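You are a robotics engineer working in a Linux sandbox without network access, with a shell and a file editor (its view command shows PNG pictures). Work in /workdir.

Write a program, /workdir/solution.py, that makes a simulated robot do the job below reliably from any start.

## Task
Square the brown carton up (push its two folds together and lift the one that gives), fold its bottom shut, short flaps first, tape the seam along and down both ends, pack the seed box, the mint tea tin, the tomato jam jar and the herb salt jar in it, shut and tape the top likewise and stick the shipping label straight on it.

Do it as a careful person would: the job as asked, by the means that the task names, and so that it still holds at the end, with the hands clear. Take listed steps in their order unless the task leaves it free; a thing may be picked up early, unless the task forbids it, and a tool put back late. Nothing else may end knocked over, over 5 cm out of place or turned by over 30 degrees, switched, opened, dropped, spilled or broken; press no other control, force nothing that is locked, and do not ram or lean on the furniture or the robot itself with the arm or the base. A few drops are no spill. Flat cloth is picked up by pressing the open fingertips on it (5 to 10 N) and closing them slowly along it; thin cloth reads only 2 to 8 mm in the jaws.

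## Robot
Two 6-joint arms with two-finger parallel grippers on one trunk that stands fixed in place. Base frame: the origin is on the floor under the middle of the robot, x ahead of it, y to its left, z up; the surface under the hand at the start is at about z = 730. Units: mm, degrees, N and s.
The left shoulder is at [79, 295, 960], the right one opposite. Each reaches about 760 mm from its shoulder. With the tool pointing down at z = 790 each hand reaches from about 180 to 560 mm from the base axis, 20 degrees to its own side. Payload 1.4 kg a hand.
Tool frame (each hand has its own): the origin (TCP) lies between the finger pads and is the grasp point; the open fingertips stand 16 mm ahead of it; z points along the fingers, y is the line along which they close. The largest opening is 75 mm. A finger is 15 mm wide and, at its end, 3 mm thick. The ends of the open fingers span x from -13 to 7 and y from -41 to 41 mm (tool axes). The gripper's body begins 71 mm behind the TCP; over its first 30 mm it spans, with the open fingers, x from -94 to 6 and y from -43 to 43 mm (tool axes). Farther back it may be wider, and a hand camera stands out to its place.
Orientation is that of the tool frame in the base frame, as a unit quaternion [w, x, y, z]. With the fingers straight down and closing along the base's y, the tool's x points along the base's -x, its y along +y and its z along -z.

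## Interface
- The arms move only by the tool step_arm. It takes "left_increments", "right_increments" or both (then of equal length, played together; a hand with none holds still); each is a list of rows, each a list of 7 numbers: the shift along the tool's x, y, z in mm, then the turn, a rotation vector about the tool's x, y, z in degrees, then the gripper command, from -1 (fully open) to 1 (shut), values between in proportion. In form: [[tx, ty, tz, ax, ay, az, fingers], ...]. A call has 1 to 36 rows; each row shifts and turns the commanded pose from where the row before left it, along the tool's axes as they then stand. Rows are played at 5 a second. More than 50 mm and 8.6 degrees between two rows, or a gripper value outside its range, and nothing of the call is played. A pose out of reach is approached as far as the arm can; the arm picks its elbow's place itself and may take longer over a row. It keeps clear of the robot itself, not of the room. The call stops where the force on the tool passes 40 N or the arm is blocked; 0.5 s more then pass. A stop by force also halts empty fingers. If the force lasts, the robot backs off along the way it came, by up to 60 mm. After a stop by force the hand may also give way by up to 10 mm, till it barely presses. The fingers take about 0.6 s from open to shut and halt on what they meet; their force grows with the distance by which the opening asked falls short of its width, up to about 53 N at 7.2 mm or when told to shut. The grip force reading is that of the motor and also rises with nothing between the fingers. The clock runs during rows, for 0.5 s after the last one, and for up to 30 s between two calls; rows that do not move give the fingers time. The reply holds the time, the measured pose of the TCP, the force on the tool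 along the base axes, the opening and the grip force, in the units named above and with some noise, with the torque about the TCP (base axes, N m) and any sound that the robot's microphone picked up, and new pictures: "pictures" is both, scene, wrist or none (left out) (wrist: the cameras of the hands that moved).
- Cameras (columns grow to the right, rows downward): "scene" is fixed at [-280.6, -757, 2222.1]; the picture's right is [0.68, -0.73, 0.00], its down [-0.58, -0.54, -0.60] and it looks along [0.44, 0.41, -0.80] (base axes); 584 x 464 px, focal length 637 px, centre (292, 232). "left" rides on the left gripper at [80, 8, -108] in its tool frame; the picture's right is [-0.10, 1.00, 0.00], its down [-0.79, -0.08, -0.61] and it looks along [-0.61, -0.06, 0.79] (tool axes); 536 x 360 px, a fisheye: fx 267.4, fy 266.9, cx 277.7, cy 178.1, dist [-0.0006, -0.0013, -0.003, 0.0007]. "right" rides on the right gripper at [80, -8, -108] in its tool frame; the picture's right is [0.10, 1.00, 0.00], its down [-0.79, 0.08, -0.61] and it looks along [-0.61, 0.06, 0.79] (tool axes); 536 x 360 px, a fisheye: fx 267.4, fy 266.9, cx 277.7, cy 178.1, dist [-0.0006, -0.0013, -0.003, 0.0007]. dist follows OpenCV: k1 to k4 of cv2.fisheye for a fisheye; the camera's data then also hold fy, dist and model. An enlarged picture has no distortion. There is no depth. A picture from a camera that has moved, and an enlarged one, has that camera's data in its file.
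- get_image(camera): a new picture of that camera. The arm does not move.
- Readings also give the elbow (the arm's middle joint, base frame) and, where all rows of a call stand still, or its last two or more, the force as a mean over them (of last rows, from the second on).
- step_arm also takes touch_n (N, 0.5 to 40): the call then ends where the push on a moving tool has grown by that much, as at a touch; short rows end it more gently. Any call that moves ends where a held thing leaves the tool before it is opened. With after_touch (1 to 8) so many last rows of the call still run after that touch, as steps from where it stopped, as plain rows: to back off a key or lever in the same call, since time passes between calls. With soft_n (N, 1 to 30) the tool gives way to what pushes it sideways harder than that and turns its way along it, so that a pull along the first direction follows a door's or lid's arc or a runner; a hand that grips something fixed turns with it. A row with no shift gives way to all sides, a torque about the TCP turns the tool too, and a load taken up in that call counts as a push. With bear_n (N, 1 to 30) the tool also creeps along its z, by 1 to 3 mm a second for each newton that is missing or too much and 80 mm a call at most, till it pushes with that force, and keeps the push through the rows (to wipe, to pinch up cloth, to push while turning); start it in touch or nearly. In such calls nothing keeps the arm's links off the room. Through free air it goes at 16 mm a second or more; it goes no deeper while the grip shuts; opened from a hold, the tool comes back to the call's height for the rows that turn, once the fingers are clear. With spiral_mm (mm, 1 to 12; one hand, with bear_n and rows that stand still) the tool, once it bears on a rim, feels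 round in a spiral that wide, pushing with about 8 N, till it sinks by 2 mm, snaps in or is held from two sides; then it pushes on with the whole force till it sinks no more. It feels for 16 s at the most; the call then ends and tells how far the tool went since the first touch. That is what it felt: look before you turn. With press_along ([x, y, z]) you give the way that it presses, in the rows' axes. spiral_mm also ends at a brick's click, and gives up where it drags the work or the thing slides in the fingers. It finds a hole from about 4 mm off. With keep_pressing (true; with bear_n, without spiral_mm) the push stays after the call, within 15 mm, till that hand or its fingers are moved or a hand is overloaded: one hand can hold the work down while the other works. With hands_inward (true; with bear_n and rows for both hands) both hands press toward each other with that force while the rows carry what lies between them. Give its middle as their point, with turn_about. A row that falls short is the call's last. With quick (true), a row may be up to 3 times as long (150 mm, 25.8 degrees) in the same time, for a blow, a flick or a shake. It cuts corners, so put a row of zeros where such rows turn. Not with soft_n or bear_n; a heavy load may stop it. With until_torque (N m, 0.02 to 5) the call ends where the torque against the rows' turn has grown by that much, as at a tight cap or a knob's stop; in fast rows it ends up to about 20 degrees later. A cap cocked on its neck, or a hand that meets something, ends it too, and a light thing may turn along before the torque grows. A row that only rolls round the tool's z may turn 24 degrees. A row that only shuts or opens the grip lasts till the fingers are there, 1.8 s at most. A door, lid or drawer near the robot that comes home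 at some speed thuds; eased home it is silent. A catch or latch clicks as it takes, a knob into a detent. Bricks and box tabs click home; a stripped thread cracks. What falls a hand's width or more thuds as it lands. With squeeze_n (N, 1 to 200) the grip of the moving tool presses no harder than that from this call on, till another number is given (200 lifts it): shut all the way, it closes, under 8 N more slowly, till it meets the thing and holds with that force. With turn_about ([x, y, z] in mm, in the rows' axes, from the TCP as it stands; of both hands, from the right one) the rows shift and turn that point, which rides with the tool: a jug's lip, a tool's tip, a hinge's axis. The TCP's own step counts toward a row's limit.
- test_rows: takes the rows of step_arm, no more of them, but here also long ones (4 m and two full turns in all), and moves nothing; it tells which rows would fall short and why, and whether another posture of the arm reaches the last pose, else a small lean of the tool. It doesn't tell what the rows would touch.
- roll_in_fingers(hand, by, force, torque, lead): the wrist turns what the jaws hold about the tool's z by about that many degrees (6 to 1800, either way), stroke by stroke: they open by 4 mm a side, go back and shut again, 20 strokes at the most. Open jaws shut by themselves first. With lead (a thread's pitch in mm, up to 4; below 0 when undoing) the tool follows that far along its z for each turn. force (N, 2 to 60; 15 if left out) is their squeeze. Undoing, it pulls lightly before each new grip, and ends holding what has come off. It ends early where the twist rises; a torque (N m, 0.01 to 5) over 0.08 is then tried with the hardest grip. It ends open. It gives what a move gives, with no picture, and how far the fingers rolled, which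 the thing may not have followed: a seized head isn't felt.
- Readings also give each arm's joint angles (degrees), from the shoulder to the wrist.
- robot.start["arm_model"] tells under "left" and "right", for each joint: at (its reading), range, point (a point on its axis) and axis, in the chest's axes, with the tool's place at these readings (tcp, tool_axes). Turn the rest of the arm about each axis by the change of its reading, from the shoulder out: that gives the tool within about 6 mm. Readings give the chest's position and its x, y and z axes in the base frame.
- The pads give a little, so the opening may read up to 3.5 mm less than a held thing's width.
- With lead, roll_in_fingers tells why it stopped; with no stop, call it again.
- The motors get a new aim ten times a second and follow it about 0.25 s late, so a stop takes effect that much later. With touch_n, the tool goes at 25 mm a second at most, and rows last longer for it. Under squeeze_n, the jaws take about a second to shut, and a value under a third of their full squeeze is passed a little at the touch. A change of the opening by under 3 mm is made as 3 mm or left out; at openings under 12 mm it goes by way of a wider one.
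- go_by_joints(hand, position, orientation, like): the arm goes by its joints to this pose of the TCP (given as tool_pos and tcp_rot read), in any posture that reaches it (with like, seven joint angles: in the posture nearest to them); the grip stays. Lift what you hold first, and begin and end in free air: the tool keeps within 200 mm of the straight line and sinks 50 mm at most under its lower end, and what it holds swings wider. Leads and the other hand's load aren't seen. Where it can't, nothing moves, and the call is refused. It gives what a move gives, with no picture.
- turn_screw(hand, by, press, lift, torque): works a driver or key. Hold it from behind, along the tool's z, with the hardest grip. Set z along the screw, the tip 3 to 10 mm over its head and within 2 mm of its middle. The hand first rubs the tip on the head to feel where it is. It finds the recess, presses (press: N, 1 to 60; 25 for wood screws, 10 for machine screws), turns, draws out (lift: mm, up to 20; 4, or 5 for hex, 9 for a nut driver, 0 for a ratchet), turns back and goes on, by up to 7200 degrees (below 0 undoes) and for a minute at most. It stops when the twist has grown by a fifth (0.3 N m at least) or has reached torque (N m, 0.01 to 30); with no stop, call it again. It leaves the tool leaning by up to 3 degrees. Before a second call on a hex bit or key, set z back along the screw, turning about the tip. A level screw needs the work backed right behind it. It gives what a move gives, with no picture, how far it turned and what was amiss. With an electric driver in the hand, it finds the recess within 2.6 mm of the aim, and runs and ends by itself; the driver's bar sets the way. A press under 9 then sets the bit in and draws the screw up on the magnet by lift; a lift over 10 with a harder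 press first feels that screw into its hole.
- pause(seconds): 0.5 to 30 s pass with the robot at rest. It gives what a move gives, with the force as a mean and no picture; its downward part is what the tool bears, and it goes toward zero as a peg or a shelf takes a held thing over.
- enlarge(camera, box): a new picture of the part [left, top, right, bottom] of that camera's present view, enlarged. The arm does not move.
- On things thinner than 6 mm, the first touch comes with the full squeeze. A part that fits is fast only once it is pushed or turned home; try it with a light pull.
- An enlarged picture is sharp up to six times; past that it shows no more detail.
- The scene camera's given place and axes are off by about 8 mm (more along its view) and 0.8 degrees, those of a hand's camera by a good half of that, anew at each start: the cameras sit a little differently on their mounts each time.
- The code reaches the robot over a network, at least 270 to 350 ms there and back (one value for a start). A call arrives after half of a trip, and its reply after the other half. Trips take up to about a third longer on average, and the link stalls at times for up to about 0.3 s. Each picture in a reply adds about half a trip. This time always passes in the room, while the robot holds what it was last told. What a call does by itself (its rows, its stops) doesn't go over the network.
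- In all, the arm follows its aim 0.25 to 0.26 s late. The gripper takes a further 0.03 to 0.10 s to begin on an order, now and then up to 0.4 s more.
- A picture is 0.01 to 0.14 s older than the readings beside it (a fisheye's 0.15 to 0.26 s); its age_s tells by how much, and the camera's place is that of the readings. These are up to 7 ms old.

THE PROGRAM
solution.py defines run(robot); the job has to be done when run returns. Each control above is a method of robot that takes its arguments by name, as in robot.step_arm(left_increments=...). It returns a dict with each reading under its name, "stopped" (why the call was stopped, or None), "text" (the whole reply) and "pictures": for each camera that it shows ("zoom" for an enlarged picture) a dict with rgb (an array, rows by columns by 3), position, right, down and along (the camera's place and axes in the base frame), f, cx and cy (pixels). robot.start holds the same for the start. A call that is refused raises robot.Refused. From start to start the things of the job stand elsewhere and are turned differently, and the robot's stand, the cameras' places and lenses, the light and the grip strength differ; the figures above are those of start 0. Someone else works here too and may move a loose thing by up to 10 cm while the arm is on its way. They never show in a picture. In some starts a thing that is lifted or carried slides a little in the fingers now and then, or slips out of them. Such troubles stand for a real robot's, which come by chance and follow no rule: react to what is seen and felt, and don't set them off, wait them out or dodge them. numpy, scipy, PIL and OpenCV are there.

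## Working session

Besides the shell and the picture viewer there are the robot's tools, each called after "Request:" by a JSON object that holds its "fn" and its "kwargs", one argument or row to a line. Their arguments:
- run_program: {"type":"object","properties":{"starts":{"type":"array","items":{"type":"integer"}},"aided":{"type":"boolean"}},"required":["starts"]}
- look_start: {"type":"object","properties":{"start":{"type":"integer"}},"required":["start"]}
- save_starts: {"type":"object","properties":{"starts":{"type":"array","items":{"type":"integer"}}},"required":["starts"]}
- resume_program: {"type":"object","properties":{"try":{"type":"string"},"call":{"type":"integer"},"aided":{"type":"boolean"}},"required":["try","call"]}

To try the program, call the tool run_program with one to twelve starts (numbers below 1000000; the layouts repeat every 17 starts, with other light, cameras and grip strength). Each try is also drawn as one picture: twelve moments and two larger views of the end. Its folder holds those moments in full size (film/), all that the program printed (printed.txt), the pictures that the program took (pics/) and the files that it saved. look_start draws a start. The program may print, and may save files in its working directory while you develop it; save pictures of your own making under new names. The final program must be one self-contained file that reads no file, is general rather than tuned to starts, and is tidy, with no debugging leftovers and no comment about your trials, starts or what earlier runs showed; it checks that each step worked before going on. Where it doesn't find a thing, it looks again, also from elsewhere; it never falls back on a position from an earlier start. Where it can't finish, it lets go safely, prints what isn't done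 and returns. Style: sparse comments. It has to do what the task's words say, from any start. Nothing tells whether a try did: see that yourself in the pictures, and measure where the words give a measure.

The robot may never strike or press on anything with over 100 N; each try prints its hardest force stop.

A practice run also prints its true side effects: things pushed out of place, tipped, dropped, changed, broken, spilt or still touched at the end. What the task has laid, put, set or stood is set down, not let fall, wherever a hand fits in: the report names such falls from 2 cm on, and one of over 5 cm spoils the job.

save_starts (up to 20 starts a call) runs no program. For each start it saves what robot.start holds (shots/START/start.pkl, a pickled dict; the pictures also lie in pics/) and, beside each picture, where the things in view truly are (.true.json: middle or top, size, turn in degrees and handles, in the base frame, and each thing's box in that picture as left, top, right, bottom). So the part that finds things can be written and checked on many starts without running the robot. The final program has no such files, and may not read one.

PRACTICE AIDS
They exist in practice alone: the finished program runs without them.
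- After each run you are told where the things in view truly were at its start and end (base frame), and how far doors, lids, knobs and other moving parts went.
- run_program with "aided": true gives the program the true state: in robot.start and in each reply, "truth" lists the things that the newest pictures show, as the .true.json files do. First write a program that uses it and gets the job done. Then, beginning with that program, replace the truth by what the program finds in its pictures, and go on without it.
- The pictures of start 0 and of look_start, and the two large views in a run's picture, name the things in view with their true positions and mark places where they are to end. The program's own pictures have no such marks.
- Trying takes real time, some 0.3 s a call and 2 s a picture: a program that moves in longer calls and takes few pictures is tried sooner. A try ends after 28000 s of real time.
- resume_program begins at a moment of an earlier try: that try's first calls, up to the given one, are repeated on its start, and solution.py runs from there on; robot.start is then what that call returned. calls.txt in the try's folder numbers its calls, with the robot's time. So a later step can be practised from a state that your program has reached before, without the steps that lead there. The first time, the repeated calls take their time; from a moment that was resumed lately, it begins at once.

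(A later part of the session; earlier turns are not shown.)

```bash
cd /workdir; cat src/c_vision.py src/d_shapes.py
```

```text
# ---------------------------------------------------------------- pictures

# Hue (degrees), saturation and brightness, once the table is made white.
COLOURS = {
    'plain': ((-180, 180), (0, 0.24), (0.33, 9)),
    'card': ((14, 44), (0.27, 1), (0.1, 9)),
    'yellow': ((36, 70), (0.3, 1), (0.2, 9)),
    'gold': ((32, 70), (0.25, 1), (0.12, 9)),
    'red': ((-25, 14), (0.4, 1), (0.1, 9)),
    'green': ((58, 150), (0.25, 1), (0.1, 9)),
    'blue': ((-170, -110), (0.3, 1), (0.08, 9)),
    'tape': ((14, 42), (0.6, 1), (0.15, 9)),
    'dark': ((-180, 180), (0, 0.6), (0, 0.48)),
    'white': ((-180, 180), (0, 0.24), (0.62, 9)),
}


class View:
    """One picture with its camera; a hand's camera follows the calibration of its arm."""

    def __init__(self, picture, arm=None, robot_balls=(), correction=pose()):
        self.T = correction @ pose(picture['position'], axes(np.asarray(picture['along']), np.asarray(picture['right'])))
        self.f, self.centre = vec(picture['f'], picture.get('fy', picture['f'])), vec(picture['cx'], picture['cy']) - 0.5
        self.lens = np.r_[picture['dist'][::-1], 1] if picture.get('model') == 'fisheye' else None
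        self.arm, self.rgb, self.maps = arm, np.asarray(picture['rgb'], np.float32), {}
        if arm:
            self.q = arm.solve(self.T @ inv(arm.mount))[0]
            self.sag = arm.sag(self.q)
            self.follow()
        self.seen = self.unhidden(robot_balls)
        self.balance()

    def follow(self):
        self.T = self.arm.true(self.q, self.sag) @ self.arm.camera

    def project(self, points):
        q = apply(inv(self.T), points)
        if self.lens is None:
            return q[..., :2] / np.maximum(q[..., 2:], 1e-3) * self.f + self.centre
        r = np.maximum(np.linalg.norm(q[..., :2], axis=-1, keepdims=True), 1e-9)
        angle = np.minimum(np.arctan2(r, q[..., 2:]), 1.6)
        return q[..., :2] / r * angle * np.polyval(self.lens, angle ** 2) * self.f + self.centre

    def on_level(self, pixels, z):
        m = (pixels - self.centre) / self.f
        r = angle = np.maximum(np.linalg.norm(m, axis=-1, keepdims=True), 1e-9)
        if self.lens is None:
            angle = np.arctan(r)
        else:
            for _ in range(3):
                angle = r / np.polyval(self.lens, angle ** 2)
        ray = np.concatenate([m / r * np.sin(angle), np.cos(angle)], -1) @ self.T[:3, :3].T
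        return self.T[:3, 3] + ray * (z - self.T[2, 3]) / np.minimum(ray[..., 2:], -1e-3)

    def unhidden(self, balls):
        height, width = self.rgb.shape[:2]
        seen = np.ones((height, width), np.float32)
        if self.lens is not None:
            v, u = np.mgrid[:height, :width]
            seen[(np.hypot(u - self.centre[0], v - self.centre[1]) > self.f[0] * 0.98)] = 0
        for ball in balls:
            away = np.linalg.norm(ball[:3] - self.T[:3, 3])
            if away > 2 * ball[3] and (ball[:3] - self.T[:3, 3]) @ self.T[:3, 2] > 0.1 * away:
                radius = self.f[0] * np.arcsin(ball[3] / away) * 1.15 + 3
                cv2.circle(seen, self.project(ball[:3]).astype(int).tolist(), int(radius), 0, -1)
        if self.lens is None:
            for part in BODY:
                corners = part.corners()
                corners[:, 2] = corners[:, 2].clip(800, self.T[2, 3] - 300)
                cv2.fillConvexPoly(seen, cv2.convexHull(self.project(corners).clip(-2e4, 2e4).astype(np.int32)), 0)
        return seen

    def balance(self):
        v, u = np.mgrid[:self.rgb.shape[0]:4, :self.rgb.shape[1]:4]
        spot, colour = self.on_level(np.stack([u, v], -1), TABLE), self.rgb[::4, ::4]
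        table = (abs(spot[..., 0] - 550) < 350) & (abs(spot[..., 1] + 150) < 550) & (self.seen[::4, ::4] > 0)
        colour = colour[table] if table.sum() > 200 else colour.reshape(-1, 3)
        least = colour.min(1)
        white = np.median(colour[least >= 0.85 * np.percentile(least, 97)], 0)
        self.image = cv2.GaussianBlur(self.rgb, (0, 0), 0.6) / np.maximum(white, 1)
        self.hsv = cv2.cvtColor(self.image.astype(np.float32), cv2.COLOR_RGB2HSV)
        self.hsv[..., 0] = wrap(self.hsv[..., 0])

    def map(self, colour):
        """1 where the picture has one of the named colours."""
        if colour not in self.maps:
            found = [cv2.inRange(self.hsv, *map(tuple, np.transpose(COLOURS[c]).astype(float))) for c in colour.split()]
            self.maps[colour] = (np.max(found, 0) > 0) * self.seen
        return self.maps[colour]

    @staticmethod
    def sample(image, pixels):
        flat = pixels.reshape(-1, 2).astype(np.float32)
        padded = np.resize(flat, (len(flat) // 1000 + 1, 1000, 2))
        values = cv2.remap(image, padded, None, cv2.INTER_LINEAR).reshape(-1, *image.shape[2:])
        return values[:len(flat)].reshape(*pixels.shape[:-1], *image.shape[2:])

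    def sees(self, points, image=None):
        near = self.arm is None or np.linalg.norm(points - self.T[:3, 3], axis=-1) < 620
        return self.sample(self.seen if image is None else image, self.project(points)) * near

    def shows(self, colour, points):
        return self.sees(points, self.map(colour)), self.sees(points)


def share(views, colour, points):
    """For each point, the share of the views that see it in which it has the colour; nan if none does."""
    hits, seen = np.sum([v.shows(colour, points) for v in views], 0)
    return np.where(seen > 0.5, hits / np.maximum(seen, 0.5), np.nan)


def contour(parts, view, step):
    """Points on the outline of the parts as the view sees it: part index, point in that part, outward direction."""
    eye, found = view.T[:3, 3], []
    for index, part in enumerate(parts):
        normals, offsets = part.planes
        facing, n = normals @ eye > offsets, len(part.outline)
        low, high = (np.c_[part.outline, np.full(n, z)] for z in (part.z0, part.z1))
        local_eye, middle = apply(inv(part.T), eye), (low + high).mean(0) / 2
        for i in range(n):
            j = (i + 1) % n
            for a, b, neighbour in ((low[i], low[j], n), (high[i], high[j], n + 1), (low[j], high[j], j)):
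                length = np.linalg.norm(b - a)
                if facing[i] != facing[neighbour] and length > 4:
                    out = unit(np.cross(b - a, a - local_eye))
                    out = part.T[:3, :3] @ out * np.sign(out @ (a - middle))
                    count = int(length / step) + 1
                    found += [(index, *(a + (b - a) * (k + 0.5) / count), *out) for k in range(count)]
    found = np.array(found).reshape(-1, 7)
    index, local, out = found[:, 0].astype(int), found[:, 1:4], found[:, 4:]
    points = points_on(parts, index, local)
    beside = points + out * np.linalg.norm(points - eye, axis=1, keepdims=True) * 3 / view.f[0]
    keep = view.sees(beside) * view.sees(2 * points - beside) > 0.9
    for part, ray in itertools.product(parts, (beside - eye, points + 0.2 * out - eye)):
        keep &= ~part.blocks(eye, eye + 4 * ray)
    return index[keep], local[keep], out[keep]


def points_on(parts, index, local):
    T = np.array([p.T for p in parts])[index]
    return np.einsum('nij,nj->ni', T[:, :3, :3], local) + T[:, :3, 3]


class Edges:
    """Where a view shows the outline of the parts, sought up to so many mm to either side."""

    def __init__(self, parts, view, reach, step, around='plain'):
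        self.view = view
        index, local, out = contour(parts, view, step)
        points = points_on(parts, index, local)
        pixels = view.project(points)
        along = view.project(points + np.cross(out, unit(points - view.T[:3, 3]))) - pixels
        normal = unit(along[:, ::-1] * (-1, 1))
        scale = ((view.project(points + out) - pixels) * normal).sum(1)
        normal, scale = normal * np.sign(scale)[:, None], abs(scale)
        limit = np.maximum(reach * scale, 3)
        s = np.arange(-int(limit.max(initial=3)) - 4, int(limit.max(initial=3)) + 4.1, 0.5)
        line = pixels[:, None] + s[:, None] * normal[:, None]
        inside, colours = np.zeros(line.shape[:2]), np.array([parts[i].colour for i in index])
        for colour in set(colours):
            inside[colours == colour] = view.sample(view.map(colour), line[colours == colour])
        outside = view.sample(view.map(around), line)
        window = lambda a, shifts: sum(a[:, 8 + k:len(s) - 8 + k] for k in shifts) / len(shifts)
        score = window(inside, range(-6, -1)) * window(outside, range(2, 7)) * (abs(s[8:-8]) <= limit[:, None])
        good = score.max(1, initial=0) > 0.6
        at = s[8:-8][(np.where(score > 0.6, score - 0.3 * abs(s[8:-8]) / limit[:, None], -9)).argmax(1)]
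        for _ in range(2):
            across = view.sample(view.image, pixels[:, None] + (at[:, None] + np.arange(-3.5, 3.6, 0.5))[..., None] * normal[:, None])
            inner, outer = across[:, :3].mean(1, keepdims=True), across[:, -3:].mean(1, keepdims=True)
            mix = ((across[:, 3:-3] - outer) * (inner - outer)).sum(2) / np.maximum(((inner - outer) ** 2).sum(2), 1e-4)
            at = at + mix.clip(0, 1).sum(1) * 0.5 - 2.25
        beyond = len(s) // 2 + 5
        self.tried = (good | (inside[:, beyond] + outside[:, beyond] > 0.5)).sum()
        self.index, self.local, self.normal, self.scale = index[good], local[good], normal[good], scale[good]
        self.pixels = (pixels + at[:, None] * normal)[good]

    def errors(self, parts):
        return ((self.view.project(points_on(parts, self.index, self.local)) - self.pixels) * self.normal).sum(1)


Fit = namedtuple('Fit', 'values quality points doubt')


def fit(shape, guess, views, slack, reach=(25, 12, 5), step=10, around='plain', start=None):
    """Lay the outline of shape(values) on the views; quality is the share of it that they confirm."""
    guess, slack = np.array(guess, float), np.array(slack, float)
    values = guess if start is None else np.array(start, float)
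    for r in reach:
        edges = [Edges(shape(values), v, r, step, around) for v in views]

        def misfit(v):
            parts = shape(v)
            return np.concatenate([e.errors(parts) / np.hypot(1, e.scale) for e in edges] + [(v - guess) / slack])

        result = least_squares(misfit, values, loss='cauchy', f_scale=max(r / 4, 1), max_nfev=10, x_scale=slack)
        values = result.x
    close = sum((abs(e.errors(shape(values))) < 1 + 2.5 * e.scale).sum() for e in edges)
    doubt = np.sqrt(np.diag(np.linalg.inv(result.jac.T @ result.jac / 9 + np.diag(slack ** -2))))
    return Fit(values, close / max(sum(e.tried for e in edges), 1), close, doubt)


def filled(parts, views, spots, yaw):
    """How well the views show each part's colour inside it, with the parts set at the spots."""
    shares = []
    for p in parts:
        middle = p.outline.mean(0)
        inner = [middle + k * (c - middle) for c in p.outline[::max(len(p.outline) // 4, 1)] for k in (0.45, 0.8)]
        inner = apply(pose(R=rot(Z, yaw)) @ p.T, np.c_[inner, np.resize(np.linspace(p.z0, p.z1, 5)[1:4], len(inner))])
        shares.append(np.nan_to_num(share(views, p.colour, spots[:, None] + inner), nan=0.3).mean(1))
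    return np.mean(np.sqrt(shares), 0) ** 2


def likely_places(parts, views, spots, yaws, count=3, apart=25):
    """Where (x, y, yaw) on the table the views show the parts' colours inside them and bare table around."""
    hull = cv2.convexHull(corners_of(parts)[:, :2].astype(np.float32))[:, 0]
    ring = [a + t * (b - a) for a, b in zip(hull, np.roll(hull, -1, 0)) for t in np.arange(0, 1, 40 / np.linalg.norm(b - a))]
    ring = np.c_[ring + unit(ring - hull.mean(0)) * 14, np.zeros(len(ring))][::max(len(ring) // 16, 1)]
    found, places = [], []
    for yaw in yaws:
        score = filled(parts, views, spots, yaw)
        top = np.argsort(-score)[:max(len(spots) // 5, 40)]
        bare = np.nan_to_num(share(views, 'plain', spots[top, None] + ring @ rot(Z, yaw).T), nan=0.4).mean(1)
        found += [(s, *spot[:2], yaw) for s, spot in zip(score[top] * (1 + bare), spots[top])]
    for _, *place in sorted(found, reverse=True):
        if all(np.linalg.norm(np.subtract(place, p)) > apart for p in places):
            places.append(vec(*place))
            if len(places) == count:
                break
    return places


# ---------------------------------------------------------------- calibration

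PEAKS = np.array([(5.5, -39, 15.2), (5.5, 39, 15.2)])


def fingertips(views):
    """Where a hand's pictures show the peaks of its open fingers."""
    found = [[], []]
    for view, k in itertools.product(views, (0, 1)):
        u, v = view.project(apply(view.T @ inv(view.arm.mount), PEAKS[k])).astype(int)
        patch = cv2.resize(view.rgb[v - 26:v + 44, u - 26:u + 27], None, fx=4, fy=4, interpolation=cv2.INTER_CUBIC).max(2)
        dark = patch < (np.percentile(patch, 6) + np.percentile(patch[:40], 50)) / 2
        blobs = cv2.connectedComponents(dark.astype(np.uint8))[1]
        rows, columns = np.nonzero(blobs == np.bincount(blobs[-1], dark[-1]).argmax())
        if rows.min() > 8:
            found[k].append((vec(columns[rows < rows.min() + 8].mean(), rows.min()) + 0.5) / 4 - 26.5 + (u, v))
    return np.array([np.median(f, 0) if f else (np.nan, np.nan) for f in found])


def calibrate(arms, views, shape, guess):
    """Find the errors of both arms, and the place of a thing of known shape, from the hands' views of it."""
    spread = np.tile(np.repeat((4, 0.5, 1.2, 2.2, 5, 0.35), 3), 2)
    own = [[v for v in views if v.arm is arm] for arm in arms]
    peaks = [fingertips(v) for v in own]

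    def use(values):
        for k, arm in enumerate(arms):
            arm.set_errors(values[18 * k:18 * k + 18])
        for view in views:
            view.follow()
        return shape(values[36:])

    def misfit(values):
        parts = use(values)
        tips = [v.project(apply(v.T @ inv(v.arm.camera), PEAKS)) - p for (v, *_), p in zip(own, peaks)]
        return np.r_[np.concatenate([e.errors(parts) for e in edges]) * 0.4, np.nan_to_num(tips).ravel() * 0.6, values[:36] / spread / 2]

    values = np.r_[np.zeros(36), guess]
    for reach in (45, 25, 12, 6, 4, 3):
        parts = use(values)
        edges = [Edges(parts, view, reach, 10) for view in views]
        values = least_squares(misfit, values, loss='soft_l1', f_scale=max(reach / 25, 0.25), max_nfev=8, x_scale='jac').x
    parts = use(values)
    close = sum((abs(e.errors(parts)) < 2).sum() for e in edges)
    return Fit(values[36:], close / max(sum(e.tried for e in edges), 1), close, None)


# ---------------------------------------------------------------- the things

CARD, FLAP = 3.5, 80.0
WIDE, LONG, HIGH = 80.0, 115.0, 50.5  # half of the carton's inner sizes
OPEN, BEGUN, TENT, SHUT = (0, 0, 0, 0), (0, 65, 0, 65), (52, 88, 52, 88), (90, 90, 90, 90)


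def carton(square=90, upper=OPEN, lower=OPEN):
    """The carton about its middle, open along z. Its flaps (front, left, back, right) are folded in by the angles."""
    across, parts = WIDE * vec(sin(square), -cos(square), 0), []
    sides = ((-across, 180), (LONG * Y, square), (across, 0), (-LONG * Y, 180 + square))
    for k, (middle, facing) in enumerate(sides):
        S, half, height = pose(middle, rot(Z, facing)), (LONG, WIDE)[k % 2], HIGH - CARD * (k % 2)
        parts.append(block((0, CARD), (-half, half), (-height, height), 'card', S))
        for s, angle in ((1, upper[k]), (-1, lower[k])):
            parts.append(block((0, CARD), (3 - half, half - 3), (0, s * FLAP), 'card', S @ pose(s * height * Z, rot(Y, -s * angle))))
    return parts


def lying(square):
    """The carton on its front wall, about the middle of that wall, with its bottom towards the robot."""
    return placed(carton(square), pose((0, -WIDE * cos(square), CARD + WIDE * sin(square)), rot(Y, -90)))


def on_side(v):
    return placed(lying(v[3]), frame(*v[:3]))


ON_FLAPS, ON_BOTTOM = 2 * HIGH + FLAP, 2 * HIGH + CARD  # heights of the upper creases


def standing(top):
    """The shape of the carton on end at (x, y, yaw, square, four flap angles)."""
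    return lambda v: placed(carton(v[3], v[4:], OPEN if top == ON_FLAPS else SHUT), frame(*v[:3], TABLE + top - HIGH))


def at(parts):
    """The shape of parts that stand on the table at (x, y, yaw)."""
    return lambda v: placed(parts, frame(*v[:3]))


def jar(radius, height, colour):
    return [cylinder(radius - 1, (0, height - 12), colour), cylinder(radius, (height - 12, height), 'gold')]


def resting(parts, R):
    """The parts turned by R and set on the table about their middle."""
    corners = corners_of(parts) @ R.T
    low, high = corners.min(0), corners.max(0)
    return placed(parts, pose(-vec(*(low + high)[:2] / 2, low[2]), R))


FLAT = lying(2)
SEED, TIN, JAM, SALT = 'seed box', 'mint tea tin', 'tomato jam jar', 'herb salt jar'
ITEMS = {
    SEED: [block((-24, 24), (-37.5, 37.5), (0, 30), 'yellow')],
    SALT: jar(23, 58, 'green'),
    JAM: jar(26, 62, 'red'),
    TIN: [block((-26, 26), (-26, 26), (0, 52), 'blue'), block((-27, 27), (-27, 27), (52, 64), 'blue')],
}
UPRIGHT = np.eye(3)
FALLEN = {SEED: [rot(Y, 90), rot(X, 90)], TIN: [rot(X, 90)], SALT: [rot(X, 90), rot(X, 180)], JAM: [rot(X, 90), rot(X, 180)]}

# The tape gun on its side, x from the handle to the roller.
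GUN = [block((-153, -34), (-28, -6), (11, 45), 'red'), cylinder(53, (5, 53), 'tape', (35, 9)), cylinder(12, (4, 54), 'dark', (141.5, -49))]
GUN_BALLS = np.vstack([beads((-140, -17, 28), (-30, -17, 28), 18), beads((75, -35, 29), (135, -42, 29), 24),
                       [(35 + 28 * cos(a), 9 + 28 * sin(a), 29, 27) for a in range(0, 360, 45)]])
ROLLER = vec(141.5, -49, 29)

# The label on its feeder, x pointing away from the edge that stands free.
LABEL = [block((-57, 57), (-38, 38), (74.7, 75), 'white')]
FEEDER = [block((-26, 83), (-58, 58), (0, 74), 'dark')]


def beyond(edge):
    """The instruction card that leans at the back of the table, and the room behind the table."""
    return [block((0, 200), (-470, 60), (0, 310), T=pose((edge + 420, 0, TABLE), rot(Y, 28))), block((edge + 560, 1500), (-1000, 1000), (TABLE, 1500))]
```

```bash
cd /workdir; cat src/e_look.py src/f_poses.py
```

```text
# ---------------------------------------------------------------- looking

# A thing's shape as it rests, its place (x, y, yaw) and how sure that is.
Seen = namedtuple('Seen', 'parts place score')
NOTHING = Seen(None, None, 0)


def around(place, radius, step=12):
    offsets = np.arange(-radius, radius + 1, step)
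    return grid(place[0] + offsets, place[1] + offsets)


def facing(views, parts):
    return [v for v in views if v.sees(corners_of(parts)).any()]


def examine(parts, place, views, slack=(20, 20, 25)):
    """Fit a loose thing near the place."""
    views = facing(views, at(parts)(place))
    if not views:
        return NOTHING
    found = fit(at(parts), place, views, slack, (18, 8, 4), 6)
    colours = filled(parts, views, vec(*found.values[:2], TABLE)[None], found.values[2])[0]
    return Seen(parts, found.values, np.sqrt(found.quality * colours) * min(found.points / 25, 1))


def find_label(views, spots):
    best = NOTHING
    top = [block((-20, 55), (-36, 36), (74, 75), 'white')] + [block(*sides, (74, 75), 'dark') for sides in (((-20, 80), (42, 54)), ((-20, 80), (-54, -42)), ((62, 80), (-50, 50)))]
    for place in likely_places(top, views, spots, range(-90, 91, 15), 5, 15):
        found = fit(at(LABEL), place, facing(views, at(LABEL)(place)) or views, (15, 15, 12), (18, 8, 3), 6, 'dark')
        best = max(best, Seen(LABEL + FEEDER, found.values, found.quality * min(found.points / 40, 1)), key=lambda s: s.score)
    return best


class Looking(Motion):
    def __init__(self, robot):
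        super().__init__(robot)
        self.dice, self.known, self.blank = np.random.default_rng(0), {}, {}
        self.correction, self.edge = pose(), 130
        pictures = robot.start['pictures']
        for h, arm in self.arms.items():
            arm.mount = arm.camera = inv(arm.read) @ View(pictures[h]).T
            self.blank[h] = View(pictures[h], arm, arm.balls_now())
        self.scene = View(pictures['scene'])

    def view(self, camera, picture=None):
        picture = picture or self.robot.get_image(camera=camera)['pictures'][camera]
        return View(picture, self.arms.get(camera), np.vstack([arm.balls_now() for arm in self.arms.values()]), self.correction if camera == 'scene' else pose())

    def overview(self, points):
        """The scene camera's view of the points, enlarged."""
        size = vec(*self.scene.rgb.shape[1::-1])
        pixels = self.scene.project(points).clip(0, size)
        half = size * np.clip((np.ptp(pixels, axis=0) / size).max() / 2 + 0.05, 0.12, 0.5)
        middle = ((pixels.min(0) + pixels.max(0)) / 2).clip(half, size - half)
        if half[0] > 0.42 * size[0]:
            return self.view('scene')
        return self.view('scene', self.robot.enlarge(camera='scene', box=np.r_[middle - half, middle + half].astype(int).tolist())['pictures']['zoom'])

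    def glance(self, points, hands=SIDE):
        """Pictures of the points from where the cameras are now."""
        views = [self.overview(points)]
        for h in hands:
            blank = self.blank[h]
            blank.T = self.arms[h].now() @ self.arms[h].camera
            if blank.sees(points).mean() > 0.2:
                views.append(self.view(h))
        return views

    def park(self, *hands, clear_of=None):
        """Take the hands back, if possible out of the scene camera's sight of the given points."""
        for h in hands:
            arm = self.arms[h]
            here = arm.solve(arm.cmd)[0]

            def cost(q):
                if clear_of is None:
                    return abs(q[0] + 12)
                balls, rays = arm.balls(q), unit(clear_of - self.scene.T[:3, 3])
                miss = np.linalg.norm(np.cross(balls[:, None, :3] - self.scene.T[:3, 3], rays), axis=2) - balls[:, 3:]
                return (miss.min(0) < 15).mean() + abs(q[0] + 12) / 700

            q = min((vec(turn, -12, 100, 75, 90, 0) for turn in (-12, -35, -60, -85, -110)), key=cost)
            if abs(here - q).max() > 3:
                self.travel(h, arm.true(q), hold=2 * (clear_of is not None))

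    def viewpoints(self, hand, points, distance):
        """Free postures from which the hand's camera sees some of the points, and which it sees."""
        arm, blank, middle = self.arms[hand], self.blank[hand], points.mean(0)
        parts, other = self.obstacles(), self.arms[OTHER[hand]].balls_now()
        bearing = np.degrees(np.arctan2(*(middle - arm.base[:3, 3])[1::-1]))
        found = []
        for _ in range(1500):
            turn, tilt, roll, u, v, away = self.dice.uniform((-75, -15, -115, -0.5, -0.5, distance[0]), (75, 65, 115, 0.5, 0.1, distance[1]))
            T = pose(R=pointing(bearing + turn, tilt, roll))
            ray = (T @ arm.mount)[:3, :3] @ unit((u, v, 1))
            T = shifted(T, middle - ray * away - (T @ arm.mount)[:3, 3])
            q, margin = arm.joints_for(T)
            if ray[2] < -0.5 and margin > 6 and self.room(hand, q, parts, other) > 35:
                blank.T = T @ arm.mount
                sees = blank.sees(points) > 0.9
                for part in parts:
                    sees &= (part.distance(points) < 0) | ~part.blocks(blank.T[:3, 3], points)
                found.append((q, sees))
                if len(found) == 120:
                    break
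        return found

    def look(self, hand, points, count=1, distance=(240, 380), variety=0.15):
        """Pictures of the points from several sides."""
        arm, options = self.arms[hand], self.viewpoints(hand, points, distance)
        here, chosen, wanted = arm.solve(arm.cmd)[0], [], np.ones(len(points))

        def worth(option):
            q, sees = option
            new = min([np.linalg.norm(q - c) for c in chosen], default=0)
            return (sees * wanted).sum() / wanted.sum() + variety * new / 100 - 0.1 * np.linalg.norm(q - here) / 100 * (not chosen)

        for _ in range(min(count, len(options))):
            q, sees = max(options, key=worth)
            options = [o for o in options if o[0] is not q]
            chosen.append(q)
            wanted *= np.where(sees, 0.6, 1)
        views = []
        while chosen:
            here = chosen.pop(int(np.argmin([abs(q - here).max() for q in chosen])))
            self.travel(hand, arm.true(here), hold=2)
            views.append(self.view(hand))
        return views

    def note(self, name, seen):
        self.known[name], self.things[name] = seen, at(seen.parts)(seen.place)
        return frame(*seen.place)

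    def vacant(self, spots, name, room=10):
        """Those of the spots that lie on the table and are not taken by another thing."""
        free = spots[:, 0] > self.edge
        for part in self.obstacles(name, 'beyond'):
            free &= part.distance(spots + 8 * Z) > room
        return spots[free]

    def search(self, name, views, spots, fallen=False):
        spots = self.vacant(spots, name)
        if name == 'label':
            return find_label(views, spots)
        if name == 'gun':
            shapes = [(GUN, range(0, 360, 15))]
        else:
            shapes = [(ITEMS[name], {SEED: range(0, 180, 20), TIN: range(0, 90, 22)}.get(name, [0]))]
            shapes += [(resting(ITEMS[name], R), range(0, 360, 20)) for R in FALLEN[name] if fallen]
        found = [examine(parts, place, views) for parts, yaws in shapes for place in likely_places(parts, views, spots, yaws, 4)]
        return max(found, key=lambda seen: seen.score, default=NOTHING)

    def whole_table(self):
        return grid(np.arange(self.edge + 15, self.edge + 480, 14), np.arange(-760, 480, 14))

    def seek(self, name, views=(), fallen=False):
        """Find a thing anywhere on the table, with more pictures if need be."""
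        views, strips = list(views), [('left', 330), ('left', 60), ('right', -200), ('right', -520)]
        expected = self.known[name].place[1] if name in self.known else -520 if name == 'gun' else 200
        strips = sorted(strips, key=lambda s: abs(s[1] - expected))
        best = self.search(name, views, self.whole_table(), fallen) if views else NOTHING
        for hand, y in strips:
            if best.score > 0.42:
                break
            self.park(OTHER[hand])
            views += self.look(hand, grid(self.edge + np.arange(40, 440, 60), y + np.arange(-150, 151, 60)), 2, (280, 420))
            best = self.search(name, views, self.whole_table(), fallen)
        if best.score < 0.3:
            raise Trouble(f'the {name} is nowhere to be seen')
        return self.note(name, best)

    def survey(self):
        """Find the flat carton, calibrate the arms and the scene camera on it and find what stands around it."""
        first = [self.view(c, p) for c, p in self.robot.start['pictures'].items()]
        spots = grid(range(200, 620, 15), range(-360, 100, 15))
        for _ in range(3):
            guess = likely_places(FLAT, first, spots, range(-48, 49, 8))[0]
            self.things = {'all': [block((130, 1200), (-900, 900), (TABLE, 825)), block((guess[0] + 230, 1200), (-900, 200), (TABLE, 1100))]}
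            rim = apply(frame(*guess), [p for p in grid(np.linspace(-130, 130, 5), np.linspace(-275, 115, 7), [15]) if max(abs(p[0]) / 130, abs(p[1] + 80) / 195) == 1])
            views = []
            for hand, ys, count in (('right', -np.arange(300, 560, 50), 1), ('left', np.arange(130, 500, 50), 2)):
                self.park(OTHER[hand], clear_of=rim)
                views += self.look(hand, rim, 6, (250, 400), 0.5)
                views += self.look(hand, grid(guess[0] + np.arange(-150, 220, 50), guess[1] + ys), count, (280, 420))
            self.park('left', clear_of=rim)
            first = [self.view('scene')]
            flat = calibrate([self.left, self.right], views, at(FLAT), likely_places(FLAT, views, spots, range(-48, 49, 8))[0])
            if flat.quality > 0.55:
                return self.take_stock(flat.values, views, first[0])
        raise Trouble('the flat carton is nowhere to be seen')

    def take_stock(self, place, views, scene):
        self.things = {}
        C = self.note('carton', Seen(FLAT, place, 1))
        xs = np.arange(100, 450, 5)
        strip = grid(xs, range(-500, 300, 20))
        bare = np.where(np.min([p.distance(strip) for p in self.things['carton']], 0) > 25, share(views, 'plain', strip), np.nan)
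        bare = np.ma.masked_invalid(bare.reshape(len(xs), -1)).mean(1).filled(0)
        self.edge = max(xs[np.cumsum(0.45 - bare).argmax()] + 3, 130)
        self.things['beyond'], self.first_views = beyond(self.edge), views
        for name in ('gun', 'label', *ITEMS):
            self.seek(name, views)
        parts = [p for name in ('carton', 'gun', *ITEMS) for p in self.things[name]]
        moved = lambda v: C @ pose(v[:3], spin(v[3:])) @ inv(C)
        error = fit(lambda v: placed(parts, moved(v)), np.zeros(6), [scene], (15, 15, 12, 0.8, 0.8, 2), (45, 20, 10, 5), 6)
        self.correction = inv(moved(error.values))
        self.scene.T = self.correction @ self.scene.T
        return error


# ---------------------------------------------------------------- how the hands meet the carton

# What one hand has to reach in a step: aims(frame, option) for one of the options.
Reach = namedtuple('Reach', 'hand aims options opening carried beside', defaults=((0,), 0, EMPTY, None))


def tip_on_flat(C, hand, force=0, drag=(0, 0), up=0, tilt=20):
    s = SIDE[hand]
    spot = apply(C, (0, -80 + 135 * s, (9, 12)[s < 0] + up))
    bearing = np.degrees(np.arctan2(spot[1] - 300 * s, spot[0] - 60))
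    return touch(pose(), spot, pointing(bearing, tilt), vec(7, 0, 16), (*drag, -force))


def tip_at_fold(C, hand, y, z, tilt, force=(0, 0), lean=10):
    s = SIDE[hand]
    return touch(C, (0, y, z), rot(X, -s * tilt) @ rot(Y, -lean) @ DOWN, vec(4, -3 * s, 16), (0, *force))


def tips_at_folds(C, left_up, right_up, force, left_tilt, right_tilt):
    """Both tips on the folds, with the walls that meet on the table raised by the angles."""
    left = vec(-121 + 2 * LONG * cos(left_up), 2 * LONG * sin(left_up))
    right = vec(-121 - 2 * WIDE * cos(right_up), 2 * WIDE * sin(right_up))
    push = unit(right - left) * force
    under = (3 + left_up / 5) * min(left_up / 12, 1) - 1
    return (tip_at_fold(C, 'left', left[0] - 2, left[1] - under, left_tilt, push),
            tip_at_fold(C, 'right', right[0] - 3 * sin(right_up), right[1] - 3 - 7 * sin(right_up), right_tilt, -push))


OPENING = ((12, 0, 14, 33, 8), (10, 10, 12, 30, 12), (5, 22, 10, 22, 20), (0, 32, 8, 15, 25), (0, 45, 6, 15, 25), (0, 60, 4, 18, 25))
OVERFOLD = ((0, 73, 5, 25, 15), (12, 72, 6, 32, 15), (25, 70, 6, 38, 15), (30, 80, 6, 42, 12), (33, 90, 6, 45, 10), (35, 98, 5, 50, 10), (36, 105, 5, 52, 10))
UNFOLD = ((33, 90, 4, 48, 10), (25, 85, 4, 42, 10), (15, 85, 3, 42, 10), (6, 85, 2, 40, 10), (0, 82, 0, 36, 10), (0, 65, 0, 36, 10))

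# Standing the tube up: its angle, the share of the way, the hand's roll and the lift.
RAISING = ((0, 0, 28, 0), (10, 0, 28, 0), (20, 0.02, 28, 0), (30, 0.07, 30, 8), (40, 0.25, 45, 15), (50, 0.51, 60, 18),
           (60, 0.78, 72, 22), (70, 1, 80, 25), (72, 1, 80, 6))
LOWERING = ((80, 1, 80, 3), (90, 1, 80, 3))


def slanted(slant, back):
    along = vec(cos(slant), -sin(slant), 0)
    return pose(-back * along, axes(along, np.cross(Z, along)))


def raising_entry(C, slant, back=0):
    return C @ pose((-117, 25, 2 * WIDE + 1.5 * CARD), rot(Y, 28)) @ slanted(slant, back)


def raising_grip(start, end, angle, way, roll, up, slant, back=0):
    """The left hand on the upper bottom flap; start and end are the frames of the lying and the standing tube."""
    foot = blend(start @ pose((HIGH + FLAP, 0, 0)), end @ pose((-61, 0, 0)), way)
    hinge = rot(Y, angle) @ (-2 * HIGH - FLAP, 25, 2 * WIDE + 1.5 * CARD) + up * Z
    return foot @ pose(hinge, rot(Y, roll)) @ pose(-66 * X) @ slanted(slant, back)


def side_grip(C, hand, x, z, turn, out=0, force=0):
    """A fingertip's corner on an end wall, which may swing about it."""
    s = SIDE[hand]
    R = rot(Y, turn) @ rot(X, -s * (45 if s > 0 else 32)) @ rot(Y, -25) @ DOWN
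    return touch(C, (x, s * (LONG + CARD + out), z), R, vec(7, -3 * s, 16), (0, -s * force, 0))


TURNS = {'left': (0, -12, 12, -24), 'right': (-8, -20, 4, -32)}


# The following frames lie on the carton's axis, at the height of the long flaps' creases.

def short_push(C, hand, angle, lean, force=0, off=0):
    s, radius = SIDE[hand], np.interp(angle, (90, 120), (62, 54))
    normal = vec(0, s * cos(angle), sin(angle))
    R = rot(X, -s * np.interp(angle, (0, 80, 115), (45, 42, 34) if s > 0 else (36, 36, 30))) @ rot(Y, -lean) @ DOWN
    spot = vec(0, s * (LONG - radius * sin(angle)), radius * cos(angle) - CARD) + (CARD + 1.5 + off) * normal
    return touch(C, spot, R, vec(7, 0, 16), -force * normal)


def back_pinch(C, angle, tilt, back=0, up=0):
    R = rot(Y, -angle) @ pointing(-90, tilt)
    return touch(C, vec(WIDE, 80, up) + rot(Y, -angle) @ (CARD / 2, 0, 47) - back * R[:, 2], R, vec(7, 0, 16))


def iron(C, z):
    """The right hand's tip on one short flap and its heel on the other."""
    return touch(C, (-24, 0, z), pointing(88, 39, 180), vec(-52, 0, -22))


def back_press(C, z, force=(0, 0, 0)):
    return touch(C, (28, -15, z), pointing(88, 29, 180), vec(-8, 0, 16), force)


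def front_hook(C, angle, up=0, force=(0, 0, 0), y=48):
    return touch(C, vec(-WIDE, y, up) + rot(Y, angle) @ (-CARD, 0, 58), pointing(-90, 58), vec(7, -22, 16), force)


def bridge(C, z, tilt, force=0):
    """The left hand's open fingers on both long flaps."""
    return touch(C, (0, 70, CARD + z), pointing(-90, tilt), vec(7, 0, 16), (0, 0, -force))


def corner_pin(C, z, way, force=0):
    return touch(C, (64, 75, CARD + z), pointing(*way, -90), TIP, (0, 0, -force))


GUN_GRIP = pose((-48, -17, 27), rot(Z, 180) @ DOWN)


def roller_at(C, y, z, slope, force=(0, 0), grip=GUN_GRIP):
    """The gun in the plane of the seam, its roller's middle at y and z over the top; at slope 90 it points down."""
    G = C @ pose((0, y, CARD + z), rot(X, slope - 90) @ axes(-X, -Z)) @ pose(-ROLLER)
    return Aim(G @ grip, C[:3, :3] @ (0, *force), apply(inv(grip), ROLLER))


def label_pinch(F, tilt, x=0, z=0):
    """F is the label's frame, on its face."""
    return F @ pose((x - 54, 0, z + 2), pointing(0, tilt, 90))


def label_seat(C, side):
    return C @ pose((40 * side, 0, CARD), rot(Z, -90))


def holding(hand, *grips):
    return Reach(hand, lambda C, turn: [side_grip(C, hand, x, z, turn, *k) for x, z in grips for k in ((30,), (0, 11))], TURNS[hand])


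SLANTS = (60, 68, 52, 76)
SQUARED = pose((-2, -28, 0))  # how the wall on the table moves while the carton is opened
PIVOTS = (((-50, -62), (-40, -31), (-15, 4), (-5, 14), (-5, -48)), ((-27, -98), (-15, -66), (0, -43), (0, -87)))

SLIDING = [Reach(h, lambda C, tilt, h=h: [tip_on_flat(C, h, 8, tilt=tilt), tip_on_flat(C, h, up=60, tilt=tilt)], (20, 28)) for h in SIDE]
TAKING_UP = Reach('left', lambda C, slant: [raising_entry(C, slant, 70), raising_entry(C, slant), raising_grip(C, C, *RAISING[3], slant)], SLANTS, 75)
PUTTING_DOWN = Reach('left', lambda C, slant: [raising_grip(shifted(C, -ON_FLAPS * Z), shifted(C, -ON_FLAPS * Z), *k, slant) for k in (RAISING[-2], LOWERING[-1])], SLANTS, 45)
SHORT_FLAPS = {h: Reach(h, lambda C, lean, h=h: [short_push(C, h, a, lean, 5 * (a > 0)) for a in (-20, 30, 80, 115)], (25, 18, 32)) for h in SIDE}
PINCHING = Reach('left', lambda C, tilt: [back_pinch(C, a, tilt, b) for a, b in ((-4, 50), (0, 0), (45, 0), (76, 0), (76, 45))], (75, 82, 68, 88), 10)
IRONING = Reach('right', lambda C, _: [iron(C, 100), iron(C, -8), back_press(C, 70), back_press(C, CARD, (-3, 0, -24))])
HOOKING = Reach('left', lambda C, _: [front_hook(C, -10, 45), front_hook(C, 20, 0, (6, 0, -3)), front_hook(C, 90, 0, (0, 0, -20))], (0,), 44)
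BRIDGING = Reach('left', lambda C, tilt: [bridge(C, 70, tilt), bridge(C, 0, tilt, 21)], (32, 40, 48, 24), 60)
ROLLING = Reach('right', lambda C, _: [roller_at(C, *k) for k in ((130, -58, 39, (-5, -3)), (135, 12, 39, (3, -5)), (160, -40, 54), (-170, -40, 120),
                                                               (-130, -55, 120, (6, 0)), (-100, 12, 85, (0, -9)))], (0,), 22, balls_at(inv(GUN_GRIP), GUN_BALLS))
PINNING = Reach('left', lambda C, way: [corner_pin(C, 2, way, 14), corner_pin(C, 40, way)], ((-140, 54), (-130, 56), (-137, 60), (-125, 58)), beside=ROLLING)
CARRYING = {h: holding(h, (0, -34)) for h in SIDE}
TURNING = {h: holding(h, PIVOTS[0][0], PIVOTS[0][3], PIVOTS[1][0]) for h in SIDE}

# What a step asks of the carton's place: the hands' reach, the room on the table and how far it may stand over the edge.
Task = namedtuple('Task', 'reaches yaws xs ys overhang', defaults=((-84, 84), (-119, 119), -8))
SQUARING = Task([
    Reach('left', lambda C, slant: TAKING_UP.aims(C @ SQUARED, slant), SLANTS, 75),
    Reach('left', lambda C, _: [tip_at_fold(C, 'left', 124, 2, 15), tip_at_fold(C, 'left', 102, 45, 33, (-30, -3))] + [tips_at_folds(C, *k)[0] for k in (OVERFOLD[0], OVERFOLD[-1], UNFOLD[-1])]),
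    Reach('right', lambda C, _: [tip_at_fold(C, 'right', -283, 0, 8), tip_at_fold(C, 'right', -283, 0, 8, (20, -12))] + [tips_at_folds(C, *k)[1] for k in (OPENING[3], OVERFOLD[-1])]),
], (0, -8, 8, 16), (-131, 131), (-275, 115), 30)
FOLDING = Task([PINCHING, IRONING, HOOKING, *SHORT_FLAPS.values(), *CARRYING.values()], (0, -8, 8))
STANDING_UP = FOLDING._replace(reaches=FOLDING.reaches + [PUTTING_DOWN])
TAPING = Task([ROLLING, PINNING, BRIDGING, *CARRYING.values()], (36, 31, 41, 26))
TURNING_OVER = Task([*TURNING.values(), *CARRYING.values()], (0, -8, 8, 16), (-135, 115), overhang=30)
```

```bash
cd /workdir; cat src/g_plan.py src/h_items.py
```

```text
# ---------------------------------------------------------------- where to work

AMPLE, ENOUGH = 8.0, 3.0  # degrees from the joints' limits, or half the mm from other things


def footprint(task, place):
    spots = grid(np.linspace(*task.xs, 9), np.linspace(*task.ys, 13), [15])
    return np.c_[apply(frame(*place), spots), np.zeros(len(spots))]


def distance(a, b):
    return np.linalg.norm((np.subtract(a[:3], b[:3])) * (1, 1, 2))


class Planning(Looking):
    top = 0

    def filled_by(self, reach, C, option):
        arm = self.arms[reach.hand]
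        return np.vstack([arm.balls(arm.joints_for(aim)[0], reach.opening, reach.carried) for aim in reach.aims(C, option)])

    def ease(self, reach, C, parts=(), floor=-np.inf):
        """How well a hand reaches its aims, with the best of the options, and that option."""
        arm, best = self.arms[reach.hand], (floor, None)
        other = self.filled_by(reach.beside, C, 0) if reach.beside else None
        for option in reach.options:
            least = AMPLE
            for aim in reach.aims(C, option):
                q, margin = arm.joints_for(aim)
                least = min(least, margin)
                if least > best[0]:
                    balls = arm.balls(q, reach.opening, reach.carried)
                    least = min(least, clearance(balls, [*parts, *BODY]) / 2, spacing(balls, other) / 2 if reach.beside else least)
                if least <= best[0]:
                    break
            best = max(best, (least, option), key=lambda b: b[0])
            if least == AMPLE:
                break
        return best

    def option(self, reach, C):
        return self.ease(reach, C, self.obstacles('carton'))[1]

    def suited(self, task, top, place, parts, floor=-np.inf):
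        ground = footprint(task, place)
        least = min(AMPLE, clearance(ground, parts) / 2, ENOUGH + (ground[:, 0].min() + task.overhang - self.edge) / 2)
        for reach in task.reaches:
            if least > floor:
                least = min(least, self.ease(reach, frame(*place, TABLE + top), parts, floor)[0])
        return least

    def place_for(self, task, top, here, parts, stay=True):
        """The nearest place that suits the task well."""
        if stay and self.suited(task, top, here[:3], parts, ENOUGH - 1) >= ENOUGH:
            return vec(*here[:3])
        best = -np.inf, None
        for place in sorted(grid(range(305, 541, 15), range(-270, 1, 15), task.yaws), key=lambda p: distance(p, here)):
            cost = distance(place, here) / 45
            if AMPLE - cost > best[0]:
                best = max(best, (self.suited(task, top, place, parts, best[0] + cost) - cost, place), key=lambda b: b[0])
        return best[1]

    def sweep(self, task, top, place, parts):
        """Spheres that fill what the carton and the arms take up in a task."""
        C = frame(*place, TABLE + top)
        return np.vstack([footprint(task, place)] + [self.filled_by(r, C, self.ease(r, C, parts)[1]) for r in task.reaches])

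    def fixtures(self, task):
        return self.obstacles('carton', *ITEMS, *['gun'] * (task is TAPING))

    def work_room(self):
        """Plan where the carton is to be in each step, as if the items were not there."""
        here, self.plan, balls = self.known['carton'].place, {}, []
        for task, top in ((SQUARING, 0), (STANDING_UP, ON_FLAPS), (TAPING, ON_FLAPS), (TURNING_OVER, ON_FLAPS), (FOLDING, ON_BOTTOM), (TAPING, ON_BOTTOM)):
            place = self.place_for(task, top, here, self.fixtures(task), task is SQUARING)
            balls += [self.sweep(task, top, place, self.fixtures(task)), footprint(task, (here + place) / 2)]
            self.plan[id(task), top] = place
            here = planar(frame(*place) @ SQUARED) if task is SQUARING else place
        balls = np.vstack(balls)
        return balls[balls[:, 2] - balls[:, 3] < TABLE + 110]

    def locate(self, shape, guesses, slack, hands=()):
        """Find the carton again; the guesses are the states in which it may be."""
        points = corners_of(shape(guesses[0]))
        self.things['carton'] = shape(guesses[0])
        self.park(*(h for h in SIDE if not len(self.arms[h].carried)), clear_of=points)
        views, spare = self.glance(points), [h for h in ('right', 'left', 'right', 'left') if not len(self.arms[h].carried)]
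        for hand in hands:
            views += self.look(hand, points, 1, (300, 420))
        starts = list(guesses)
        while True:
            found = max((fit(shape, g, views, slack) for g in starts), key=lambda f: f.quality * f.points)
            if found.quality > 0.62 and (found.doubt[:3] < (2, 2, 1.5)).all() or not spare:
                break
            views += self.look(spare.pop(0), points, 1, (320, 450))
            x, y, yaw = guesses[0][:3]
            starts = [found.values] + [np.r_[place, g[3:]] for g in guesses for place in likely_places(
                placed(shape(np.r_[0, 0, 0, g[3:]]), pose(-TABLE * Z)), views, around((x, y), 120, 15), yaw + np.arange(-32, 33, 8), 2)]
        if found.quality < 0.45:
            raise Trouble('the carton is not as it should be')
        self.things['carton'], self.box = shape(found.values), found.values
        return found.values

    def locate_standing(self, place, *flaps, hands=()):
        slack = (20, 20, 8, 5, 12, 12, 12, 12)
        return self.locate(standing(self.top), [np.r_[place[:3], 90, f] for f in flaps], slack, hands)

    def crease_frame(self):
        return frame(*self.box[:3], TABLE + self.top)


# ---------------------------------------------------------------- the items

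UNDER = block((0, 1500), (-1000, 1000), (600, TABLE - 9))
FLOOR = TABLE + 2 * CARD
HOLDS = [(tilt, depth) for depth in (16, 10) for tilt in (0, 10, -10, 22, -20, 35, -28, 45, 53)]
SLOTS = {SEED: ((20, 23), (0, 8, -8)), JAM: ((0,), (-74, -80)), TIN: ((0,), (74, 78)), SALT: ((-28, -32), (0, 8, -8))}
Transfer = namedtuple('Transfer', 'ease hand tilt z pick put level', defaults=[None] * 6)


def size_of(parts):
    return np.ptp(corners_of(parts), axis=0)


def bearing_of(hand, place):
    return np.degrees(np.arctan2(place[1] - 300 * SIDE[hand], place[0] - 60))


def grip_azimuths(parts, yaw):
    """The directions in which the hand may lean with its jaws across the thing's narrow side."""
    length, width, _ = size_of(parts)
    if len(parts[0].outline) > 4 and abs(parts[0].T[2, 2]) > 0.9:
        return list(range(0, 360, 15))
    return [yaw + turn for turn in (0, 180) * int(width < length + 3) + (90, 270) * int(length < width + 3)]


def grips(hand, spot, z, tilt, lifts):
    """Poses over the spot (x, y, azimuth); high up the tool leans outwards, as the wrist must."""
    across = rot(Z, bearing_of(hand, spot)) @ Y
    return [pose((*spot[:2], z + up), rot(across, -max(up - 90, 0) / 7) @ pointing(spot[2], tilt)) for up in lifts]


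def lifts_over(level):
    return (0, 20, 45, 75) + (110, 150, 190) * (level > TABLE)


class Handling(Planning):
    def free_spots(self, name, taken=EMPTY):
        """Places on bare table with room for an item and for the fingers around it."""
        spots = self.vacant(grid(np.arange(self.edge + 48, self.edge + 340, 16), np.arange(-100, 400, 16)), name, 62)
        ring = 48 * np.array([(cos(a), sin(a), 0) for a in range(0, 360, 45)])
        bare = np.nan_to_num(share(self.first_views, 'plain', spots[:, None] + ring)).min(1) > 0.45
        return [s for s in spots[bare | (spots[:, 1] < 220)] if not len(taken) or spacing(np.array([(*s[:2], TABLE + 30, 58)]), taken) > 0]

    def picks(self, name, hand, place, plan, floor=-np.inf):
        shape = self.known[name].parts
        azimuths = sorted(grip_azimuths(shape, place[2]), key=lambda a: abs(wrap(a - bearing_of(hand, place))))
        reach = Reach(hand, lambda _, spot: grips(hand, spot, TABLE + plan.z, plan.tilt, (0, 35, 75)),
                      [(*place[:2], a) for a in azimuths], min(size_of(shape)[:2].min() + 20, 75))
        return self.ease(reach, None, self.obstacles(name) + [UNDER], floor)

    def puts(self, name, hand, spots, level):
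        """For each way to hold the item, the best of the spots to set it down on."""
        size, plans = size_of(self.known[name].parts), []
        for k, (tilt, depth) in enumerate(HOLDS):
            z = max(size[2] - depth, 20)
            reach = Reach(hand, lambda _, spot: grips(hand, spot, level + z, tilt, lifts_over(level)), spots, size[:2].min() + 7)
            easy, put = self.ease(reach, None, self.obstacles(name) + [UNDER], max([p.ease - 3 for p in plans], default=-np.inf) if level > TABLE else 0)
            if put is not None:
                plans.append(Transfer(easy - 0.04 * k, hand, tilt, z, None, put, level))
        return sorted(plans, key=lambda plan: -plan.ease)

    def with_pick(self, name, plans):
        best = Transfer(-np.inf)
        for plan in plans:
            if plan.ease > best.ease:
                easy, pick = self.picks(name, plan.hand, self.known[name].place, plan, best.ease)
                best = best if pick is None else plan._replace(ease=min(easy, plan.ease), pick=pick)
        return best

    def find_again(self, name, views, hand):
        """Find a thing at its known place, near it, or else anywhere."""
        old = self.known[name]
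        seen = examine(old.parts, old.place, views)
        if seen.score < 0.55:
            views = views + self.look(hand, around(old.place, 120, 40) + 30 * Z, 2, (260, 380))
            seen = max(examine(old.parts, old.place, views), self.search(name, views, around(old.place, 150), True), key=lambda s: s.score)
        return self.note(name, seen) if seen.score > 0.42 else self.seek(name, views, True)

    def transfer(self, name, plan):
        """Carry an item as planned; False if it is not where the plan took it to be."""
        hand, arm, old = plan.hand, self.arms[plan.hand], self.known[name]
        size, width = size_of(old.parts), size_of(old.parts)[:2].min()
        self.park(OTHER[hand])
        self.travel(hand, grips(hand, plan.pick, TABLE + plan.z, plan.tilt, [75])[0], min(width + 20, 75), hold=2)
        self.find_again(name, [self.view(hand)], hand)
        seen = self.known[name]
        azimuth = min(grip_azimuths(seen.parts, seen.place[2]), key=lambda a: abs(wrap(a - plan.pick[2])))
        if seen.parts is not old.parts or np.linalg.norm(self.tip(hand, 0 * Z)[:2] - seen.place[:2]) > 14 or abs(wrap(azimuth - plan.pick[2])) > 12:
            return False
        pick = grips(hand, (*seen.place[:2], azimuth), TABLE + plan.z, plan.tilt, (0, 40, 75))
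        put = grips(hand, plan.put, plan.level + plan.z, plan.tilt, lifts_over(plan.level))
        self.move(**{hand: pick[1::-1]}, mm=14, hold=2)
        self.jaws(hand, 0, hold=4, squeeze_n=30)
        middle = apply(inv(pick[0]), corners_of(self.things.pop(name)).mean(0))
        try:
            self.check_grip(hand, width)
            arm.carried = np.array([(*middle, size.max() / 2 + 5)])
            self.move(**{hand: pick[-1]}, mm=15)
            self.travel(hand, put[-1], hold=1, speed=0.8)
            self.check_grip(hand, width)
            self.move(**{hand: put[:0:-1]}, mm=15, hold=1)
            self.move(**{hand: put[0]}, mm=6, hold=2)
        except Trouble:
            self.known[name] = seen._replace(place=vec(*self.tip(hand)[:2], 0), score=0)
            self.jaws(hand, width + 7, hold=2)
            arm.release()
            self.rise(hand, by=max(put[-1][2, 3] - self.tip(hand, 0 * Z)[2], 0))
            raise
        self.jaws(hand, width + 7)
        arm.release()
        self.known[name] = seen._replace(place=vec(*plan.put[:2], seen.place[2] + plan.put[2] - azimuth))
        self.things[name] = placed(seen.parts, frame(*self.known[name].place, plan.level))
        self.move(**{hand: put[1:]}, mm=18)
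        return True

    def check_grip(self, hand, width):
        if abs(self.width(hand) + 1 - width) > 6:
            raise Slipped(f'the jaws read {self.width(hand)} mm')

    def draw_near(self, name):
        """Drag an item that is too far off to be gripped, with a fingertip on its top."""
        seen, parts, ways = self.known[name], self.obstacles(name), []
        top = vec(*seen.place[:2], TABLE + size_of(seen.parts)[2])

        def stroke(toward, turn, tilt, roll, short):
            R, back = pointing(toward, tilt, roll), rot(Z, toward + turn) @ -X
            return [touch(pose(), top + short * rot(Z, toward) @ -X + way * back + up * Z, R, TIP, drag * back - force * Z)
                    for way, up, force, drag in ((0, 55, 0, 0), (0, 0, 0, 0), (0, 0, 6, 0), (80, 0, 6, 3), (80, 0, 0, 0), (80, 55, 0, 0))]

        for hand, turn in itertools.product(SIDE, (0, 20, -20, 40, -40)):
            toward = bearing_of(hand, top)
            options = list(itertools.product([toward], [turn], (45, 55, 65), (90, -90), (0, 10)))
            easy, option = self.ease(Reach(hand, lambda _, o: stroke(*o), options), None, parts)
            lane = np.array([(*apply(frame(*top[:2], toward + turn), (-way, 0, 15)), 38) for way in (40, 80)])
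            ways.append((min(easy, clearance(lane, parts) / 2) - abs(turn) / 40, hand, option))
        _, hand, option = max(ways)
        aims = stroke(*option)
        self.park(OTHER[hand])
        self.travel(hand, aims[0], 0)
        self.move(**{hand: aims[1:3]}, mm=8, hold=2)
        self.move(**{hand: aims[3:]}, mm=7)
        self.note(name, seen._replace(place=vec(*apply(aims[3].T, TIP)[:2], seen.place[2])))
        self.jaws(hand, 75, hold=0)
        self.find_again(name, self.look(hand, around(self.known[name].place, 60, 30) + 20 * Z), hand)

    def bring(self, name, choose):
        """Make the transfers that choose() plans until it plans none."""
        for _ in range(10):
            if self.known[name].score == 0:
                self.recover(name)
            plan = choose()
            if plan is None:
                return
            try:
                if plan.pick is None or plan.ease < -1:
                    self.draw_near(name)
                elif self.transfer(name, plan) and plan.level > TABLE:
                    self.packed.add(name)
            except Trouble as trouble:
                print(f'{name}: {trouble}')
        raise Trouble(f'the {name} could not be moved')

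    def recover(self, name):
        """Find an item that fell."""
        place = self.known[name].place
        self.seek(name, self.look('left' if place[1] > 0 else 'right', around(place, 120, 40) + 20 * Z, 2), True)

    def clear_room(self):
        taken = self.work_room()

        def choose():
            if clearance(taken, self.things[name]) > 10:
                return None
            near = sorted(self.free_spots(name, taken), key=lambda s: np.linalg.norm(s[:2] - self.known[name].place[:2]))
            spots = [(*s[:2], bearing_of('left', s) + turn) for s in near[:40:2] for turn in (0, 50, -50)]
            return self.with_pick(name, self.puts(name, 'left', spots, TABLE))

        for name in sorted(ITEMS, key=lambda n: -self.known[n].place[1]):
            self.bring(name, choose)

    def hand_over(self, name, packing):
        """The left hand's transfer to a spot from which the right hand can pack the item."""
        offset, spots = grip_azimuths(self.known[name].parts, 0)[0], []
        for s in sorted(self.free_spots(name), key=lambda s: np.hypot(s[0] - 60, s[1] + 300) + 0.3 * np.hypot(s[0] - 60, s[1] - 300))[:60]:
            for azimuth in bearing_of('left', s) + vec(0, 45, -45):
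                if len(spots) < 24 and self.picks(name, 'right', (*s[:2], azimuth - offset), packing, 5)[1]:
                    spots.append((*s[:2], azimuth))
        return self.with_pick(name, self.puts(name, 'left', spots, TABLE))

    def pack(self):
        def choose():
            if name in self.packed:
                return None
            spots = [(*s[:2], self.box[2] + side + turn) for s in apply(frame(*self.box[:3]), grid(*SLOTS[name])) for side in (90, -90) for turn in (0, 10, -10)]
            plans = self.puts(name, 'right', spots, FLOOR)
            direct = self.with_pick(name, plans)
            return direct if direct.ease > min(plans[0].ease - 0.7, ENOUGH) else self.hand_over(name, plans[0])

        for name in SLOTS:
            self.bring(name, choose)
```

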